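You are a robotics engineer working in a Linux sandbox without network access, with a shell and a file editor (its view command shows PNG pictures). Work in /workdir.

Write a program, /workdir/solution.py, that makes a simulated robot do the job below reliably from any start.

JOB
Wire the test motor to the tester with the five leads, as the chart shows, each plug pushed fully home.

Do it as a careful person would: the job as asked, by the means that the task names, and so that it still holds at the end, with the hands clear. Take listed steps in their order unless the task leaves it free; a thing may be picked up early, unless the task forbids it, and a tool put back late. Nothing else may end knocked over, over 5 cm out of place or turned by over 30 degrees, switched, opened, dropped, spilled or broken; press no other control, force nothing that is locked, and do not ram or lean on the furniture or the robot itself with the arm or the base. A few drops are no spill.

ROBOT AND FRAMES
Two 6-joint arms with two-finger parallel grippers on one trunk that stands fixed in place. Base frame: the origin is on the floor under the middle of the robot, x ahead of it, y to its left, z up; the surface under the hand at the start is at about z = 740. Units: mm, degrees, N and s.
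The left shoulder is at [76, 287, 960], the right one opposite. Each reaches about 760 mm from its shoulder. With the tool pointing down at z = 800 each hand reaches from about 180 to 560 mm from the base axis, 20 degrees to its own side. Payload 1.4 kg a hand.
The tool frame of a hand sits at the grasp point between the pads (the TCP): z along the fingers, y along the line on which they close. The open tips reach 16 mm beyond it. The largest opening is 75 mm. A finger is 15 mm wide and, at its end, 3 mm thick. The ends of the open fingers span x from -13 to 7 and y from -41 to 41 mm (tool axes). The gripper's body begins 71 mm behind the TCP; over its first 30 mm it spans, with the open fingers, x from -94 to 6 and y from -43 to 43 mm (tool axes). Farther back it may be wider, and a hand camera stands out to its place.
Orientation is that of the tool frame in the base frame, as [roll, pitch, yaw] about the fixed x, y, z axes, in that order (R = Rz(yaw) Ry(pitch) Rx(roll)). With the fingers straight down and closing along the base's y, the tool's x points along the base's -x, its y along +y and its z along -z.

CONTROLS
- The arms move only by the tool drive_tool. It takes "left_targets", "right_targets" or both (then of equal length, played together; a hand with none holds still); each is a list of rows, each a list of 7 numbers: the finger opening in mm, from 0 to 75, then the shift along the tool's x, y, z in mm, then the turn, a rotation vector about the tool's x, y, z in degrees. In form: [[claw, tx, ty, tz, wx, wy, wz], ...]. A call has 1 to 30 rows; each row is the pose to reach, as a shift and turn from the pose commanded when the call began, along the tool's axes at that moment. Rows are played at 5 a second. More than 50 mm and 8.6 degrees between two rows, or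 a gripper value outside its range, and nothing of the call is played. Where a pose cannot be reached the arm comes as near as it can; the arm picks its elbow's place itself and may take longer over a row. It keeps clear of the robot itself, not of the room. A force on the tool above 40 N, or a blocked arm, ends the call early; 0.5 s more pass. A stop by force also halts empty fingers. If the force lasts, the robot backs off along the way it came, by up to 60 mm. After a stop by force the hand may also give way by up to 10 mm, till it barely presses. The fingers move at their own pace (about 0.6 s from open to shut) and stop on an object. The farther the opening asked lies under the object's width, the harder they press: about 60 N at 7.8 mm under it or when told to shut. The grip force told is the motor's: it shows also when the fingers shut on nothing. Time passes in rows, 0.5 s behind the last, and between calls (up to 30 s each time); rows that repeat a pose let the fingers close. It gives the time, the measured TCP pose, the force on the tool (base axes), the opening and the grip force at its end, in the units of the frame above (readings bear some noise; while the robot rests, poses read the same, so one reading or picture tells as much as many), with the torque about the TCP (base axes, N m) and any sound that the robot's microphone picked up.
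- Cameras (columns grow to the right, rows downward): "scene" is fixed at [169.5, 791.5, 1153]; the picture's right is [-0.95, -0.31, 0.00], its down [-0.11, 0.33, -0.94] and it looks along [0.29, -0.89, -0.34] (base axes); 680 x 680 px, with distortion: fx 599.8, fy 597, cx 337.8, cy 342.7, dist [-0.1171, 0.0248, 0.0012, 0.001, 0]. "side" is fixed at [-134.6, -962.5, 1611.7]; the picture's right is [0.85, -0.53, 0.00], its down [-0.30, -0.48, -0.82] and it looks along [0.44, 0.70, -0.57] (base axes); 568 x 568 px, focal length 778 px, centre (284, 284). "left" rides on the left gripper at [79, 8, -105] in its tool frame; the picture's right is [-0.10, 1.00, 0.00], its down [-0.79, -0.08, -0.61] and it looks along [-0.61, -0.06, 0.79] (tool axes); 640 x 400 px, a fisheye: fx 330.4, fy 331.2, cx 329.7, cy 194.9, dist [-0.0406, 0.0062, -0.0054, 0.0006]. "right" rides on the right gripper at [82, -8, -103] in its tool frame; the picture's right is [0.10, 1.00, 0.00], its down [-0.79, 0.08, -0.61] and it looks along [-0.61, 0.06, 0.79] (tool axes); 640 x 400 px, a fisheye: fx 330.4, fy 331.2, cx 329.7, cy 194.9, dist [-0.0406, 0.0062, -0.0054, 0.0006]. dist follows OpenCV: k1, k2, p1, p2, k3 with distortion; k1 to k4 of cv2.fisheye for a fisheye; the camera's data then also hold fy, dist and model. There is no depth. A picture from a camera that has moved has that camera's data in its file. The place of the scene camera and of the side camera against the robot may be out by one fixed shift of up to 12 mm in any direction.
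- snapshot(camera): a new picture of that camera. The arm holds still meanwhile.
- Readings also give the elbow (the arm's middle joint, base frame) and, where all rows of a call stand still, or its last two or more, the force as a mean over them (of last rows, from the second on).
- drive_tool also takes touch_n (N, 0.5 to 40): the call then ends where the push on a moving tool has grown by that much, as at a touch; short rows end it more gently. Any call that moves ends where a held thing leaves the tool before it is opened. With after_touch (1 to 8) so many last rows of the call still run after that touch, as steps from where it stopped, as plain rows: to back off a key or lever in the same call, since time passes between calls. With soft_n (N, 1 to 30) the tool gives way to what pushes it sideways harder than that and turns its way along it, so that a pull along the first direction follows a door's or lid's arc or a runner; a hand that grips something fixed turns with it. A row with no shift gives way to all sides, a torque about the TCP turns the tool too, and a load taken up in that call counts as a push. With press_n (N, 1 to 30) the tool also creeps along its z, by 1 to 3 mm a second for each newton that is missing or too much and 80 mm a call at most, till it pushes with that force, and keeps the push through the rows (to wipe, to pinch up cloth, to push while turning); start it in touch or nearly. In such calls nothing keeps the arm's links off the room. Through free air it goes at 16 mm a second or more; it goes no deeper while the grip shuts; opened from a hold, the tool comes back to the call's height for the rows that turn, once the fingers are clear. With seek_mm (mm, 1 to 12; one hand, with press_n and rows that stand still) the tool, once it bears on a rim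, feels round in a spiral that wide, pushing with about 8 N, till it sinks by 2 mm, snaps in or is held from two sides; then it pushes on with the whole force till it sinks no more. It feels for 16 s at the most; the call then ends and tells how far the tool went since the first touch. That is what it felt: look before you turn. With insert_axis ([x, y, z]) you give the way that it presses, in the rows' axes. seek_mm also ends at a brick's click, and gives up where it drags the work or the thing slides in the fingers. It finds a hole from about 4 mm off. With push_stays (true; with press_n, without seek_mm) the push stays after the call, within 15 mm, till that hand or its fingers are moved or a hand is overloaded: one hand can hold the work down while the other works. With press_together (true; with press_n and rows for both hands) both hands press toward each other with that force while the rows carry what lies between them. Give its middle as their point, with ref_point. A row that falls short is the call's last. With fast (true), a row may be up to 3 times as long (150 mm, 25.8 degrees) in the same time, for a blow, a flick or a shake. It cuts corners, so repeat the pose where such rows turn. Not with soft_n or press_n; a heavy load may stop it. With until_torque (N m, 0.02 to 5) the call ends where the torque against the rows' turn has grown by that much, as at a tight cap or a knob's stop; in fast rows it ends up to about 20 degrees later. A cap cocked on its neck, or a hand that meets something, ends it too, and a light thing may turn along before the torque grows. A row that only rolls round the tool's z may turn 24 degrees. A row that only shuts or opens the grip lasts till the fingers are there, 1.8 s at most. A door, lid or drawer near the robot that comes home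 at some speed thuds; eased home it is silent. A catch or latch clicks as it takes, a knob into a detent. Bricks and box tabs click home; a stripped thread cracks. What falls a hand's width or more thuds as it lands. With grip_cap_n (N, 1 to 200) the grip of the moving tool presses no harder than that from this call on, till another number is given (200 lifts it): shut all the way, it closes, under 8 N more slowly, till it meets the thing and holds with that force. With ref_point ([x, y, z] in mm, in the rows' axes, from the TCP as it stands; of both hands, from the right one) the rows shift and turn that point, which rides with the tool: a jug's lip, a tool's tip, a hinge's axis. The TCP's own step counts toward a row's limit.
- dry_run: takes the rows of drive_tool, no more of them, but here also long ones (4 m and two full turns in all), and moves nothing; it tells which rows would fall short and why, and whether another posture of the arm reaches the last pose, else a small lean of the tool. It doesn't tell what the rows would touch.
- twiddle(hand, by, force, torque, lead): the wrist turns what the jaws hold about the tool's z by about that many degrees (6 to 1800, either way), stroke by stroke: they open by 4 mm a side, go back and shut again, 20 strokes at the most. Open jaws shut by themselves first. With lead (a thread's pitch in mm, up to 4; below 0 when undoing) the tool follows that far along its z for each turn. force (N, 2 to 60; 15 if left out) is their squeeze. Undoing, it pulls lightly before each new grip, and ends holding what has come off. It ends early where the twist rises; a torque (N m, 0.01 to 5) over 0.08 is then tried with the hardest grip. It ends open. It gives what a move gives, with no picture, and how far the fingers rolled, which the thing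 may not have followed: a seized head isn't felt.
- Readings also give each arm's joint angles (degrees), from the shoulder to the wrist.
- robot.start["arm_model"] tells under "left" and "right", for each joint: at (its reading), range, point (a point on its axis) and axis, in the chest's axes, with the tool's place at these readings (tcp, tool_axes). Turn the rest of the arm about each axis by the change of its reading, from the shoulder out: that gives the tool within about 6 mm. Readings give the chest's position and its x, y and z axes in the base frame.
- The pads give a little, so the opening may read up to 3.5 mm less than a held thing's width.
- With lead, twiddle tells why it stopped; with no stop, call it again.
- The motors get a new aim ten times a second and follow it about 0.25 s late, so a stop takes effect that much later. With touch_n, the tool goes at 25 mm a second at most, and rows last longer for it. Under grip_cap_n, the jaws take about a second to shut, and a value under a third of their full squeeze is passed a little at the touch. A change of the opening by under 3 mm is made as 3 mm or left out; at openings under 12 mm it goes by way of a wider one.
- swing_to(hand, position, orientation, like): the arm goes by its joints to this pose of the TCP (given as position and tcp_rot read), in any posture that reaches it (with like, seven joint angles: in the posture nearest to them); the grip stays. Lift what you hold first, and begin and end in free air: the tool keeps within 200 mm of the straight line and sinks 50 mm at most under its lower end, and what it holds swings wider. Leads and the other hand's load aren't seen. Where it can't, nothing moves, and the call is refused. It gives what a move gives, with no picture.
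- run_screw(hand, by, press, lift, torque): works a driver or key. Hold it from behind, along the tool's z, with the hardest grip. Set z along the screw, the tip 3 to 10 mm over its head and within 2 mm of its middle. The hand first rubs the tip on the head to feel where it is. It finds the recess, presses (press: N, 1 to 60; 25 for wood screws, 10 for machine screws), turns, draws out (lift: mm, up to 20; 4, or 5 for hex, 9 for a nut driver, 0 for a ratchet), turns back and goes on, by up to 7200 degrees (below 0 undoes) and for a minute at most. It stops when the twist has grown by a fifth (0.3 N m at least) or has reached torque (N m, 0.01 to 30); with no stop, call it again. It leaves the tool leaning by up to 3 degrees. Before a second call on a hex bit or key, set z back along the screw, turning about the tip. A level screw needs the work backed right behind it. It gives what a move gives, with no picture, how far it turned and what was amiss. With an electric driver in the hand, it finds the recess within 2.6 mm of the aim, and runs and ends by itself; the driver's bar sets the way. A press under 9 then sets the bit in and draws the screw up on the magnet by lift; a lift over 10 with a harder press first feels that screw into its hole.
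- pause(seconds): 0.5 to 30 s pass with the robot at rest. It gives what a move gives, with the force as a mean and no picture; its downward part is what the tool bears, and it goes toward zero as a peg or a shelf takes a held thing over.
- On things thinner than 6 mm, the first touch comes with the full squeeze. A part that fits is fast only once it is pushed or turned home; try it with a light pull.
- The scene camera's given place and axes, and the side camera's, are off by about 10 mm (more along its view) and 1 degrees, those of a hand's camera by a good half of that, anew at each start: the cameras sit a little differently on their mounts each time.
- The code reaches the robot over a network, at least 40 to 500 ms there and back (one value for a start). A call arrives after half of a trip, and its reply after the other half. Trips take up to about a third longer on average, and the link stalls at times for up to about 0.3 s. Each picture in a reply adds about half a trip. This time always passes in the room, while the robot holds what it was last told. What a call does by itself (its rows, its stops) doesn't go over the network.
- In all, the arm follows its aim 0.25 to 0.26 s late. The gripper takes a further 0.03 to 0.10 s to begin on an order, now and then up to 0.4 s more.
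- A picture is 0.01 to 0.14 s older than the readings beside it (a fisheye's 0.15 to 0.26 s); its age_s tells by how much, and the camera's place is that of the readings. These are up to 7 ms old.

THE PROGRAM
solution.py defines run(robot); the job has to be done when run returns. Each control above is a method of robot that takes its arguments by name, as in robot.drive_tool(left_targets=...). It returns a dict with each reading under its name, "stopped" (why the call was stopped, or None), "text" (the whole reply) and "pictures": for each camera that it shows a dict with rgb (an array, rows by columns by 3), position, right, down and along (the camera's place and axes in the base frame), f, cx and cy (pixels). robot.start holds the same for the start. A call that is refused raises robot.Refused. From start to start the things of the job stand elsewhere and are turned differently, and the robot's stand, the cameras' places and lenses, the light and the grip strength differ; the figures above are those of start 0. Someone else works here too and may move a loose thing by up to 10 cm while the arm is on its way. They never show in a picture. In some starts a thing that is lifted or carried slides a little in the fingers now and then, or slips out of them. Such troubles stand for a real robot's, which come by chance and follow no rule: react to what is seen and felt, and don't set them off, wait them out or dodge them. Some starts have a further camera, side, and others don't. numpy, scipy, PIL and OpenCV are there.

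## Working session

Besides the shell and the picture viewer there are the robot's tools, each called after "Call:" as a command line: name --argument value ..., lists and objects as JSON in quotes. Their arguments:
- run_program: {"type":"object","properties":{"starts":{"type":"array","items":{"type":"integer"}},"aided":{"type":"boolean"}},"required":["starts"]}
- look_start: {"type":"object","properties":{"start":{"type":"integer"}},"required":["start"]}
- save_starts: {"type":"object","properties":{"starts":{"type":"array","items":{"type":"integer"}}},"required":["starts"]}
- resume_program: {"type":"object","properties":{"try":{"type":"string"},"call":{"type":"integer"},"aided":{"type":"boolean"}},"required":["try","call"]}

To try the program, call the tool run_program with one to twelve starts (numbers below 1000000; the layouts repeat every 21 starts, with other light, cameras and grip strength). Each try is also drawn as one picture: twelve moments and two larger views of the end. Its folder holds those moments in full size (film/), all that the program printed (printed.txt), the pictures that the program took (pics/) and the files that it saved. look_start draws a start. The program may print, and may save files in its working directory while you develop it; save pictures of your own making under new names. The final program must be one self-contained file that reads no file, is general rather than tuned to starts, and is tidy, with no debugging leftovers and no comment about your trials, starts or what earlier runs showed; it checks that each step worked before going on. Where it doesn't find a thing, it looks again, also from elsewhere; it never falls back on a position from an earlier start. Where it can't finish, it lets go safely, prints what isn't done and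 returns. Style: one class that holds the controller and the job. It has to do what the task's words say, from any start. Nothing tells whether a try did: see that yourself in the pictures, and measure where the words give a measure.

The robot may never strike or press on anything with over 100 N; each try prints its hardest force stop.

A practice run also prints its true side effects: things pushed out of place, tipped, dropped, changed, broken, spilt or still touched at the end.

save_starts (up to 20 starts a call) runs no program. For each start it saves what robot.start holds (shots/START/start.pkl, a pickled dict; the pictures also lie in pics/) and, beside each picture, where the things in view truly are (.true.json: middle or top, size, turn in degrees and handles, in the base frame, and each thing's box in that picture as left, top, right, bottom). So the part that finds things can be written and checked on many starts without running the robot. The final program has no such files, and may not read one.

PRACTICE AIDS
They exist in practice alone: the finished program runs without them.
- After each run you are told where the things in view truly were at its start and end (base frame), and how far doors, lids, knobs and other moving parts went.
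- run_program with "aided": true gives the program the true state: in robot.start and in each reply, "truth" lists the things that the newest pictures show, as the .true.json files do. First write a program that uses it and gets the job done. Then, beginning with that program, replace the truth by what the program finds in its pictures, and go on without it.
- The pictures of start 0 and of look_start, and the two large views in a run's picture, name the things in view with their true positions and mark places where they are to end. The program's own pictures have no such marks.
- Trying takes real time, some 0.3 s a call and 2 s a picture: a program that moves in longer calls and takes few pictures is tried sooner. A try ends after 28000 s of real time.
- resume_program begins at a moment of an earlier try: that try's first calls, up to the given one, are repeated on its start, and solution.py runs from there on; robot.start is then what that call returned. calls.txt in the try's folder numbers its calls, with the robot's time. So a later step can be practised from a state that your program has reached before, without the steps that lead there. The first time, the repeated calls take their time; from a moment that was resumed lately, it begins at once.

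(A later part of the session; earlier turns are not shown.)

View /workdir/view/a.png

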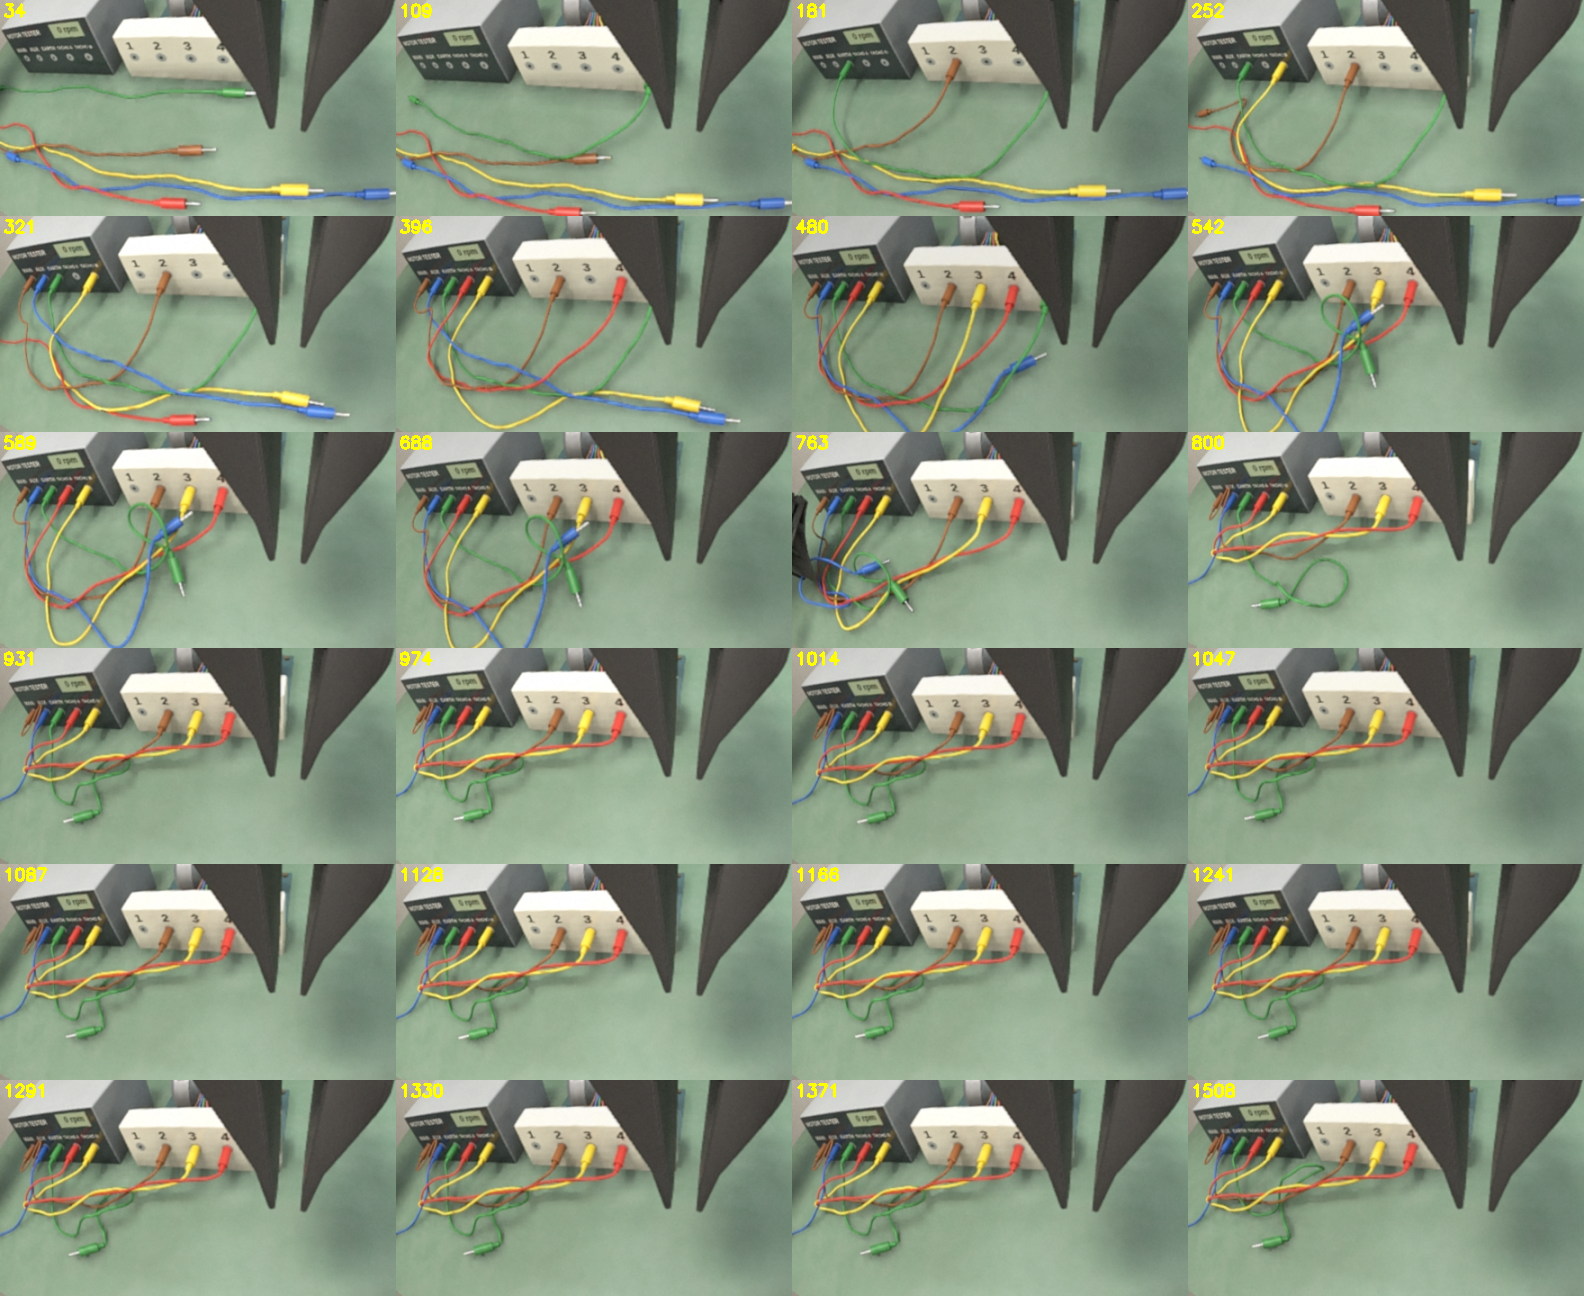

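```bash
cd /workdir; wc dev/core.py dev/p_chart.py dev/p_plan.py dev/p_job.py
```

```text
  686  4692 38754 dev/core.py
   77   524  4679 dev/p_chart.py
  194  1502 11660 dev/p_plan.py
  695  4447 40226 dev/p_job.py
 1652 11165 95319 total
```

```bash
cd /workdir; sed -n 1,420p dev/p_job.py
```

```text
    # ------------------------------------------------------------------ survey

    def within_reach(self, hand, pose):
        """The pose, drawn towards the shoulder as far as the arm needs."""
        towards = self.unit(np.array([76, 287 if hand == "left" else -287, pose[1][2]]) - pose[1])
        nearer = ((pose[0], pose[1] + step * towards) for step in range(0, 161, 20))
        return next((pose for pose in nearer if self.margin(hand, pose) > 6), None)

    def visit(self, hand, pose, gap):
        """Take a hand to a viewpoint, or as near as it gets, and return its picture."""
        self.opening[hand], pose = gap, self.within_reach(hand, pose)
        if pose:
            self.travel(hand, pose)
        return self.look(hand)

    def viewpoint(self, hand, offset, yaw, tilt):
        """A pose before the tester for the left hand, or its mirror image before the motor for the right."""
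        panel, side = ("tester", 1) if hand == "left" else ("motor", -1)
        return self.tool(side * yaw, tilt), self.panels[panel][1] + np.multiply(offset, [1, side, 1])

    def find_panels(self):
        """Find both rows of sockets roughly; returns the pictures that showed them."""
        shown = []
        for x, y in ((300, 0), (300, 110), (300, -110), (370, 0), (260, 50)):
            places = {"left": (x, y + 130, 925.0), "right": (x, y - 190, 925.0)}
            order = self.HANDS if y >= 0 else self.HANDS[::-1]
            views = {hand: self.visit(hand, (self.tool(0, 45), np.array(places[hand])), 0) for hand in order}
            for panel, hand in zip(self.PANELS * 2, self.HANDS + self.HANDS[::-1]):
                pose = panel not in self.panels and self.find_panel(views[hand], panel)
                if pose:
                    self.panels[panel] = pose
                    self.sight(views[hand], [panel], 20, 3)
            shown += views.values()
            if len(self.panels) == 2:
                return shown
        raise Unfinished("the sockets of the tester and the motor were not found")

    def sight_across(self, view, panel):
        """Find the rings of the panel that the other arm has measured; the arms may still disagree on its depth."""
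        R, p = self.panels[panel]
        for depth in (0, 12, -12, 24, -24, 36, -36):
            self.panels[panel] = R, p + [depth, 0, 0]
            self.sight(view, [panel], 24, 5)
            if (panel, 0) in view.marks:
                break
        self.panels[panel] = R, p

    def measure_panels(self, aside):
        """Find the panels, calibrate the arms on their rings and copy their labels; aside shifts the viewpoints."""
        self.panels, self.labels, self.wording = {}, {}, defaultdict(list)
        views = self.find_panels()
        for offset, yaw, tilt, reach in (((-75, 0, 110), 0, 30, 30), ((-140, 0, 160), 0, 20, 18),
                                         ((-120, 130, 70), -35, 38, 18), ((-50, 0, 62), 0, 50, 14)):
            for hand, panel in zip(self.HANDS, self.PANELS):
                views.append(self.visit(hand, self.viewpoint(hand, np.add(offset, [0, aside, 0]), yaw, tilt), 75))
                self.sight(views[-1], [panel], reach, 3)
            self.calibrate_arms(views)
        for view in views:
            self.sight_across(view, self.PANELS[view.hand == "left"])
        self.calibrate_arms(views)
        for view in views:
            self.sight(view, self.PANELS, 8, 3)
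        self.calibrate_arms(views)
        for view in views[::-1]:
            panel = self.PANELS[self.HANDS.index(view.hand)]
            if sum(key[0] == panel for key in view.marks) >= 3:
                self.copy_labels(view, panel)
        self.note("survey", [len(v.marks) for v in views], ["%.1f" % np.abs(self.mark_misses(v)).max(initial=0) for v in views],
                  *[(p[1][:2], round(self.heading(p), 1)) for p in self.panels.values()], self.stand_edge)

    def survey(self):
        """Calibrate the hands' cameras, then measure the panels till all ten sockets and labels are known."""
        for hand in self.HANDS:
            view = self.view(hand, self.robot.start["pictures"][hand])
            self.balance(view)
            self.calibrate_mount(view)
        for aside in (0, 30, -30):
            self.measure_panels(aside)
            if len(self.labels) == 10:
                return
            for hand in self.HANDS:
                self.park(hand)
        raise Unfinished("the sockets could not be measured")

    def study_chart(self):
        """Read the chart till no doubt is left, with the fingers open and shut so that they hide none of it."""
        evidence = {panel: np.zeros((5, 5)) for panel in self.PANELS}
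        for (offset, yaw, tilt), hand in itertools.product(self.CHART_VIEWS, self.HANDS):
            views = [self.visit(hand, self.viewpoint(hand, offset, yaw, tilt), 75)]
            self.grip(hand, 0)
            for panel, match in self.chart_matches(views + [self.look(hand)]):
                evidence[panel] += match
            orders, margins = zip(*map(self.paired, evidence.values()))
            self.note("chart", orders, np.round(margins, 2).tolist())
            if min(margins) > 0.25:
                break
        if min(margins) < 0.05:
            raise Unfinished("the chart could not be read")
        self.chart = {colour: tuple(zip(self.PANELS, pair)) for colour, pair in zip(self.COLOURS, zip(*orders))}

    # ------------------------------------------------------------------ finding and taking plugs

    def vacant(self, colour):
        return [key for key in self.chart[colour] if key not in self.filled]

    def seated(self, colour):
        return [key for key in self.chart[colour] if key in self.filled]

    def loose_plugs(self, view, colour):
        """Plugs of a colour that a picture shows on the bench, as (quality, pose); a clear one rates about 2.5."""
        plugs, seated = [], [self.socket(*key) - [15, 0, 0] for key in self.seated(colour)]
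        for likeness, plug in self.lying_plugs(view, colour):
            score, plug = self.search_plug(view, colour, plug, range(-4, 5), range(-2, 3), [0], yaws=range(-8, 9, 4))
            plug, found = self.fit_plug(view, colour, plug, (2, 1, 1, 1, 4))
            level = self.on_level(view, self.project(view, plug[1]), self.SOCKET_Z)
            doubts = sum(name == colour and np.linalg.norm(plug[1] - place) < 25 for name, place in self.phantoms)
            distance = np.linalg.norm(plug[1] - self.camera(view)[1])
            quality = likeness + score + found - 0.25 * doubts - (distance - 350) / 800
            room = self.distance(plug[1] + np.outer([-15, 15], plug[0][:, 0]), self.panel_boxes()).min()
            if quality > 1.5 and room > -4 and all(np.linalg.norm(level - seat) > 22 for seat in seated):
                plugs.append((quality, self.facing(view, colour, plug)))
        return plugs

    def facing(self, view, colour, plug):
        """The plug's pose, turned round if the cable shows at its front."""
        return (plug[0] @ self.frame(180), plug[1]) if self.cable_lead(view, colour, plug) < -10 else plug

    def lead_points(self, view, colour):
        """Where a picture shows a lead: on the bench, or arching down to it from a socket."""
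        pixels = np.argwhere(self.mask(view.rgb, colour))[:, ::-1]
        points = self.on_level(view, pixels, self.TABLE + 3)
        for height, key in itertools.product(range(10, 46, 7), self.seated(colour)):
            higher = self.on_level(view, pixels, self.TABLE + height)
            hanging = np.linalg.norm((higher - self.socket(*key))[:, :2], axis=1) < 170 - 2.3 * height
            points[hanging] = higher[hanging]
        return points[np.linalg.norm(points - self.camera(view)[1], axis=1) < 440]

    def scan(self, first, thorough=False):
        """Look over the bench till all loose plugs are accounted for; returns them as (colour, pose, quality)."""
        found = {colour: self.sightings.get(colour, []) for colour in self.chart if self.vacant(colour)}
        clutter = {colour: [] for colour in self.COLOURS}
        for offset, tilt, gap in self.OVERVIEWS:
            for hand in sorted(self.HANDS, key=lambda hand: hand != first):
                view = self.mended(self.visit(hand, self.viewpoint(hand, offset, 0, tilt), gap))
                for colour, plugs in found.items():
                    merged = []
                    for quality, plug in sorted(plugs + self.loose_plugs(view, colour), key=lambda entry: -entry[0]):
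                        if all(np.linalg.norm(plug[1] - other[1]) > 45 for _, other in merged):
                            merged.append((quality, plug))
                    found[colour] = merged[:len(self.vacant(colour))]
                for colour, points in clutter.items():
                    points.append(self.lead_points(view, colour))
            sure = sum(quality > self.SURE for plugs in found.values() for quality, _ in plugs)
            if sure + len(self.filled) >= 10 and not thorough:
                break
        footprint = np.array(list(itertools.product(np.linspace(-22, 15, 20), range(-6, 7, 2), [3 - self.RADIUS])))
        for colour, points in clutter.items():
            bodies = [footprint @ R.T + p for quality, (R, p) in found.get(colour, []) if quality > self.LIKELY]
            self.clutter[colour] = np.vstack([np.unique(np.round(np.vstack(points) / 4), axis=0) * 4, *bodies])
        self.note("scan", len(points), *["%s %.2f %s" % (c, q, self.describe(c, p)) for c, plugs in found.items() for q, p in plugs])
        self.sightings = {colour: [(min(quality, self.SURE + 0.05), plug) for quality, plug in plugs
                                   if quality > self.LIKELY] for colour, plugs in found.items()}
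        return [(colour, plug, quality) for colour, plugs in found.items() for quality, plug in plugs]

    def park(self, hand):
        pose = self.tool(0, 10), np.array([260, 480 if hand == "left" else -480, 960.0])
        for _ in range(3):
            if np.linalg.norm(self.pose(hand)[1] - pose[1]) > 30:
                self.travel(hand, pose)

    def spot_plug(self, hand, job):
        """Measure a job's plug from close by; None if it is not there. Its cable may hold one end of it up."""
        view, colour, expected = self.mended(self.look(hand)), job.colour, self.levelled(job.plug)
        score, level = self.search_plug(view, colour, expected, np.arange(-27, 28, 1.5), range(-16, 17), [0],
                                        yaws=range(-20, 21, 5))
        options = []
        for pitch in (0, 6, -6, -12) if self.failures[job.key] % 3 < 2 else (0,):
            gain, plug = self.search_plug(view, colour, self.raised(level, abs(pitch) / 4),
                                          range(-15, 16), (-1, 0, 1), [0], [pitch], (-3, 0, 3))
            options.append((gain - 0.005 * abs(pitch), pitch, plug))
        score, pitch, plug = max(options, key=lambda option: option[0])
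        plug, found = self.fit_plug(view, colour, plug, (5, 3, 3, 2 if pitch else 1, 4), (3, 3, 2, 2))
        self.note("spot %.2f %.2f %.0f" % (score, found, self.cable_lead(view, colour, plug)), self.describe(colour, plug), pitch)
        if score < 0.42 or found < 0.35:
            self.phantoms.append((colour, expected[1]))
            return None
        plug = self.facing(view, colour, plug)
        R = self.frame(self.heading(plug), self.slope(plug) - 1.5 if pitch else 0)
        middle = self.on_level(view, self.project(view, plug[1]), self.LYING_Z + self.HALF * abs(R[2, 0]))
        return R, middle + self.misjudged[hand, job.key] * self.unit(R[:, 0] * [1, 1, 0])

    def approach(self, hand, pose):
        """Go to a pose closely enough for the fingers to straddle a plug; tells whether nothing stopped the hand."""
        goal = pose
        for _ in range(3):
            if not self.ease(hand, goal):
                return False
            miss = self.twist(self.pose(hand), pose)
            if abs(miss[:3] @ pose[0][:, 1]) < 1.7 and np.linalg.norm(miss[:2]) < 4:
                break
            goal = self.shifted(goal, 0.5 * miss)
        return True

    def touch_down(self, hand, pose):
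        """Lower the hand till the bench bears it; tells how far above the pose that is."""
        for height in np.arange(4.5, -13, -3):
            self.ease(hand, self.raised(pose, height), 5)
            if self.state[hand + "_wrist_force"][2] > 2.5:
                break
        self.note("down", height, self.twist(pose, self.pose(hand)), self.state[hand + "_wrist_force"])
        return self.pose(hand)[1][2] - pose[1][2]

    def take(self, hand, plug, grasp):
        """Close the fingers on a plug just spotted below and lift it; returns its pose in the tool frame, or None.

        The height at which the fingers meet the bench tells how far along the line of sight the plug lies."""
        ray = plug[1] - self.compose(self.pose(hand), self.mount[hand])[1]
        held, pose = None, self.grasp_pose(plug, grasp)
        for height, leeway in ((17, 2.5), (8, 3.5), (8, np.inf)):
            if not self.approach(hand, self.raised(pose, height)):
                break
            sunk = self.touch_down(hand, pose) - self.TOUCH
            if sunk > 8:
                break
            if not grasp.endwise:
                plug = plug[0], plug[1] + ray * sunk / ray[2]
                pose = self.grasp_pose(plug, grasp)
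            if grasp.endwise or abs((self.pose(hand)[1] - pose[1]) @ plug[0][:, 0]) < leeway:
                self.grip(hand, 2 * self.HALF - 6 if grasp.endwise else self.SHUT)
                held = self.compose(self.inverse(self.pose(hand)), plug)
                self.note("gap", self.state[hand + "_finger_gap"], self.describe_held(self.straightened(held)))
                break
            self.ease(hand, self.raised(self.pose(hand), 7))
        if held and not self.holding(hand, grasp.endwise):
            self.grip(hand, grasp.gap)
            held = None
        self.ease(hand, self.hover(pose, grasp.gap))
        return held

    def straightened(self, held):
        """A plug's pose in the tool frame once the pads have centred it."""
        axis = self.unit(held[0][:, 0] * [1, 0, 1])
        return np.c_[axis, [0, 1, 0], np.cross(axis, [0, 1, 0])], held[1] * [1, 0, 1]

    def follow_plug(self, view, task, refine=False):
        """Measure the held plug anew if it has slid; tells whether it still sits well enough for its socket."""
        colour, plug = task.colour, self.compose(view.tool, task.held)
        if refine:
            plug = self.search_plug(view, colour, plug, range(-7, 8), (-0.7, 0, 0.7), [0])[1]
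            plug = self.fit_plug(view, colour, plug, (2.5, 0.7, 0.6, 0.6, 1.5))[0]
        stayed = self.search_plug(view, colour, plug, [0], (-0.4, 0, 0.4), (-0.4, 0, 0.4))[0]
        slid, other = self.search_plug(view, colour, plug, (-6, 0, 6), (-0.7, 0, 0.7), np.arange(-9, 9.1, 0.6),
                                       range(-2, 21, 2))
        if slid > stayed + 0.09 + 0.01 * self.failures[task.key]:
            plug = self.fit_plug(view, colour, other, (3, 0.7, 1.5, 2, 1.5))[0]
        task.held = self.compose(self.inverse(view.tool), plug)
        self.note("held %.2f %.2f" % (stayed, slid), self.describe_held(task.held), only=refine or slid > stayed + 0.07)
        R, p = self.compose(self.inverse(self.ready()), task.held)
        room = self.clearance([self.at_socket(task.key, task.held, (self.PIN, 0, 0))], 12)[0]
        return self.holding(task.hand) and slid > 0.33 and abs(self.turned(R)[1]) < 5.5 and p[2] > -4.3 and room > -1

    def snagged(self, view, task):
        """Whether another lead that still has a loose end came up with the held plug."""
        R, p = self.compose(view.tool, task.held)
        rear = np.array([[along, radius * np.cos(angle), radius * np.sin(angle)]
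                         for angle in np.radians(range(0, 360, 20))
                         for along, radius in ((-8, self.RADIUS), (-self.HALF, self.RADIUS), (-27, 4))])
        area = np.zeros(view.grey.shape, np.uint8)
        cv2.fillConvexPoly(area, cv2.convexHull(self.project(view, rear @ R.T + p).round().astype(np.int32)), 1)
        others = [self.mask(view.rgb, colour) for colour in self.chart if colour != task.colour and self.vacant(colour)]
        return any(cv2.morphologyEx(mask, cv2.MORPH_OPEN, np.ones((5, 5)))[area > 0].mean() > 0.14 for mask in others)

    def holding(self, hand, endwise=False):
        width = 2 * (self.HALF if endwise else self.RADIUS)
        return width - 3 < self.state[hand + "_finger_gap"] < width + 12 * endwise

    def lay_down(self, hand, held, spot, grasp):
        pose = self.grasp_pose(spot, grasp)
        self.travel(hand, self.hover(pose, grasp.gap), held)
        self.ease(hand, self.raised(pose, 6), 6)
        self.touch_down(hand, pose)
        self.opening[hand] = max(grasp.gap, 26)
        self.ease(hand, self.raised(self.pose(hand), 3))
        self.ease(hand, self.hover(pose, grasp.gap))

    def cable_holds(self, colour, anchor):
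        """Poses for pinching a lead on the bench, each with the length of cable from the anchor; and its far end."""
        points = self.clutter[colour]
        points = points[(np.abs(points[:, 2] - self.TABLE - 3) < 3) & (self.distance(points, self.panel_boxes()) > 0)]
        steps = cdist(*[np.vstack([anchor, points])[:, :2]] * 2)
        lengths = dijkstra(steps * (steps < np.where(np.arange(len(steps)) > 0, 30, 150)[:, None]), indices=0)[1:]
        lengths = np.where(lengths < 540, lengths, 0)
        holds = []
        for index in np.argsort(-lengths)[::5]:
            near = points[steps[index + 1, 1:] < 24, :2]
            spread, axes = np.linalg.eigh(np.cov(near.T)) if len(near) > 8 else ((1, 0), None)
            if 100 < lengths[index] < lengths.max() - 50 and spread[1] > 2.5 * spread[0]:
                yaw = np.degrees(np.arctan2(axes[1, 1], axes[0, 1]))
                for R in (self.tool(yaw, 15), self.tool(yaw + 180, 15)):
                    pose = R, np.r_[near.mean(axis=0), self.TABLE] - R @ [-4.5, 0, 16]
                    cost = 0.4 * self.crowding(colour, pose, 24) + 3 * self.bad_luck(pose) - 0.1 * lengths[index]
                    if self.clearance([pose], 24)[0] > 8:
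                        holds.append((cost, pose, lengths[index]))
        holds.sort(key=lambda hold: hold[0])
        return [hold[1:] for hold in holds], points[np.argmax(lengths)] if holds else None

    def tug_plan(self, colour):
        """The hand, and the poses between which it can drag a lead's loose end without straining the other end."""
        seated = [self.socket(*key) - [45, 0, 0] for key in self.seated(colour)]
        anchor = seated[0] if seated else self.clutter[colour].mean(axis=0)
        holds, end = self.cable_holds(colour, anchor) if len(self.clutter[colour]) else ([], None)
        for ((R, p), length), hand in itertools.product(holds, self.HANDS):
            if self.margin(hand, (R, p), self.hover((R, p), 24)) > 6:
                places = np.array([[x, y, p[2] + 12] for x in np.arange(self.front() - 190, self.front() - 80, 25)
                                   for y in np.arange(self.socket("motor", 4)[1], self.socket("tester", 0)[1], 25)])
                pull = np.linalg.norm(places - end, axis=1) - np.linalg.norm(p - end)
                slack = length - np.linalg.norm((places - anchor)[:, :2], axis=1) if seated else 0 * pull
                for index in np.argsort(np.abs(pull - 140) + 0.3 * places[:, 0]):
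                    goal = R, places[index]
                    useful = pull[index] > 60 and slack[index] >= 0
                    if useful and self.clearance([goal], 24)[0] > 8 and self.margin(hand, goal) > 4:
                        return hand, (R, p), goal
        return None

    def tug(self, colour):
        """Draw a plug that cannot be seen or taken into the open by its cable, held lightly so that it can slide."""
        plan = self.tug_plan(colour)
        self.note("TUG", colour, plan and (plan[0], plan[1][1], self.heading(plan[1]), plan[2][1]))
        if not plan:
            return
        hand, pose, goal = plan
        self.missed.append(pose)
        self.park(self.other(hand))
        self.opening[hand] = 24
        self.travel(hand, self.hover(pose, 24))
        self.realign(hand)
        offsets = (self.lead_points(self.look(hand), colour) - pose[1]) @ pose[0]
        aside = offsets[(np.abs(offsets[:, 0]) < 12) & (np.abs(offsets[:, 1]) < 22), 1]
        if len(aside) and self.approach(hand, self.raised((pose[0], pose[1] + np.median(aside) * pose[0][:, 1]), 12)):
            self.touch_down(hand, (pose[0], np.r_[self.pose(hand)[1][:2], pose[1][2]]))
            self.opening[hand] = 0
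            self.drive(hand, [self.aim[hand]] * 8, grip_cap_n=5)
            self.note("pinch", self.state[hand + "_finger_gap"], self.state[hand + "_grip_force"], np.median(aside))
            self.ease(hand, self.raised(self.pose(hand), 12))
            self.ease(hand, goal, 12)
            self.note("pinch", self.state[hand + "_finger_gap"], self.state[hand + "_grip_force"])
            self.opening[hand] = 24
            self.drive(hand, [self.aim[hand]] * 3, grip_cap_n=200)
        self.ease(hand, self.raised(self.pose(hand), self.HOVER))

    # ------------------------------------------------------------------ plugging in

    def new_task(self, hand, colour, key, held):
        """A plug on its way into a socket; bias is the hand's error as seen, lead what its commands have to add."""
        known = [place for place in self.biases if place[0] == hand]
        nearest = min(known, key=lambda place: np.linalg.norm(self.socket(*place[1]) - self.socket(*key)), default=None)
        bias = self.biases.get(nearest, np.zeros(6))
        return SimpleNamespace(hand=hand, colour=colour, key=key, held=held, bias=bias, lead=np.zeros(6))

    def tool_pose(self, task):
        return self.shifted(self.pose(task.hand), task.bias)

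    def tip(self, task):
        """The held plug's tip from its socket's mouth, in the panel's axes."""
        R, p = self.compose(self.tool_pose(task), task.held)
        return (p + (self.HALF + self.PIN) * R[:, 0] - self.socket(*task.key)) @ self.panels[task.key[0]][0]

    def sight_panel(self, task, reach):
        """Take a picture and let the panel's marks correct where the hand is thought to be."""
        view = self.look(task.hand)
        view.tool = self.tool_pose(task)
        if any(self.locate(view, task.key[0], wider, task.held) for wider in (reach, 20)):
            self.locate(view, task.key[0], 5, task.held)
            task.bias = self.biases[task.hand, task.key] = self.twist(self.pose(task.hand), view.tool)
        return view

    def sight_plug(self, task, reach):
        """Measure hand and plug before the socket; tells whether the plug still sits well enough in the fingers."""
        view = self.sight_panel(task, reach)
        self.note("sight", len(view.marks), task.key in view.marks, "tip", self.tip(task), "bias", task.bias,
                  self.describe(task.colour, self.compose(view.tool, task.held)))
        return self.follow_plug(view, task)

    def aim_turns(self, task, offset):
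        pose = self.at_socket(task.key, task.held, offset)
        return self.turns_to(task.hand, self.shifted(pose, task.lead - task.bias))

    def run_up(self, task, offset):
        """Come up to the socket with each joint turning one way only, so that friction acts alike every time."""
        turns = self.aim_turns(task, offset)
        run = turns - self.aim_turns(task, offset - [15, 0, 0])
        drag, run = np.sign(run) * self.FRICTION, np.sign(run) * np.maximum(np.abs(run), 1)
        back = self.moved(task.hand, turns - run - drag)
        forth = [self.moved(task.hand, turns - run * share + drag) for share in (0.8, 0.6, 0.4, 0.2, 0, 0, 0)]
        self.drive(task.hand, self.line(self.aim[task.hand], back, 12) + [back] * 2 + forth)

    def press(self, task, side, stages, step, hold=1):
        """Push the plug through stages of (depth, force), commanding as much more as the force bends the joints."""
        hand, rows = task.hand, [self.aim[task.hand]]
        drag = np.sign(self.aim_turns(task, [-3, *side]) - self.aim_turns(task, [-18, *side])) * self.FRICTION
        for depth, force in stages:
            turns, push = self.aim_turns(task, [depth, *side]), force * self.panels[task.key[0]][0][:, 0]
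            (R, _), jacobian = self.chain(hand, self.joints(hand) + turns)
            lever = R @ (task.held[1] + (self.HALF + self.PIN) * task.held[0][:, 0])
            torques = np.degrees(jacobian[:3]).T @ push + jacobian[3:].T @ np.cross(lever, push)
            rows += self.line(rows[-1], self.moved(hand, turns + drag + torques / self.STIFFNESS), step)
        self.drive(hand, rows[1:] + rows[-1:] * hold)
        self.note("press", stages[-1], "tip", self.tip(task), "SNAP" * self.snapped)
        return self.tip(task)

    def relax(self, hand):
        """Take the load off the arm, leaving the hand where it is."""
        if np.linalg.norm(self.aim[hand][1] - self.reading(hand)[1]) > 1:
            self.glide(hand, self.reading(hand), 30)

    def line_up(self, task, offset):
        """Bring the pin's tip to an offset from the socket by sight; tells whether the plug is still held well."""
        for gain, leeway in zip((0.7, 0.6, 0.5, 0.4, 0.4, 0.4, 0.4), (1, 1, 1, 1.2, 1.4, 1.7, np.inf)):
            self.run_up(task, offset)
```

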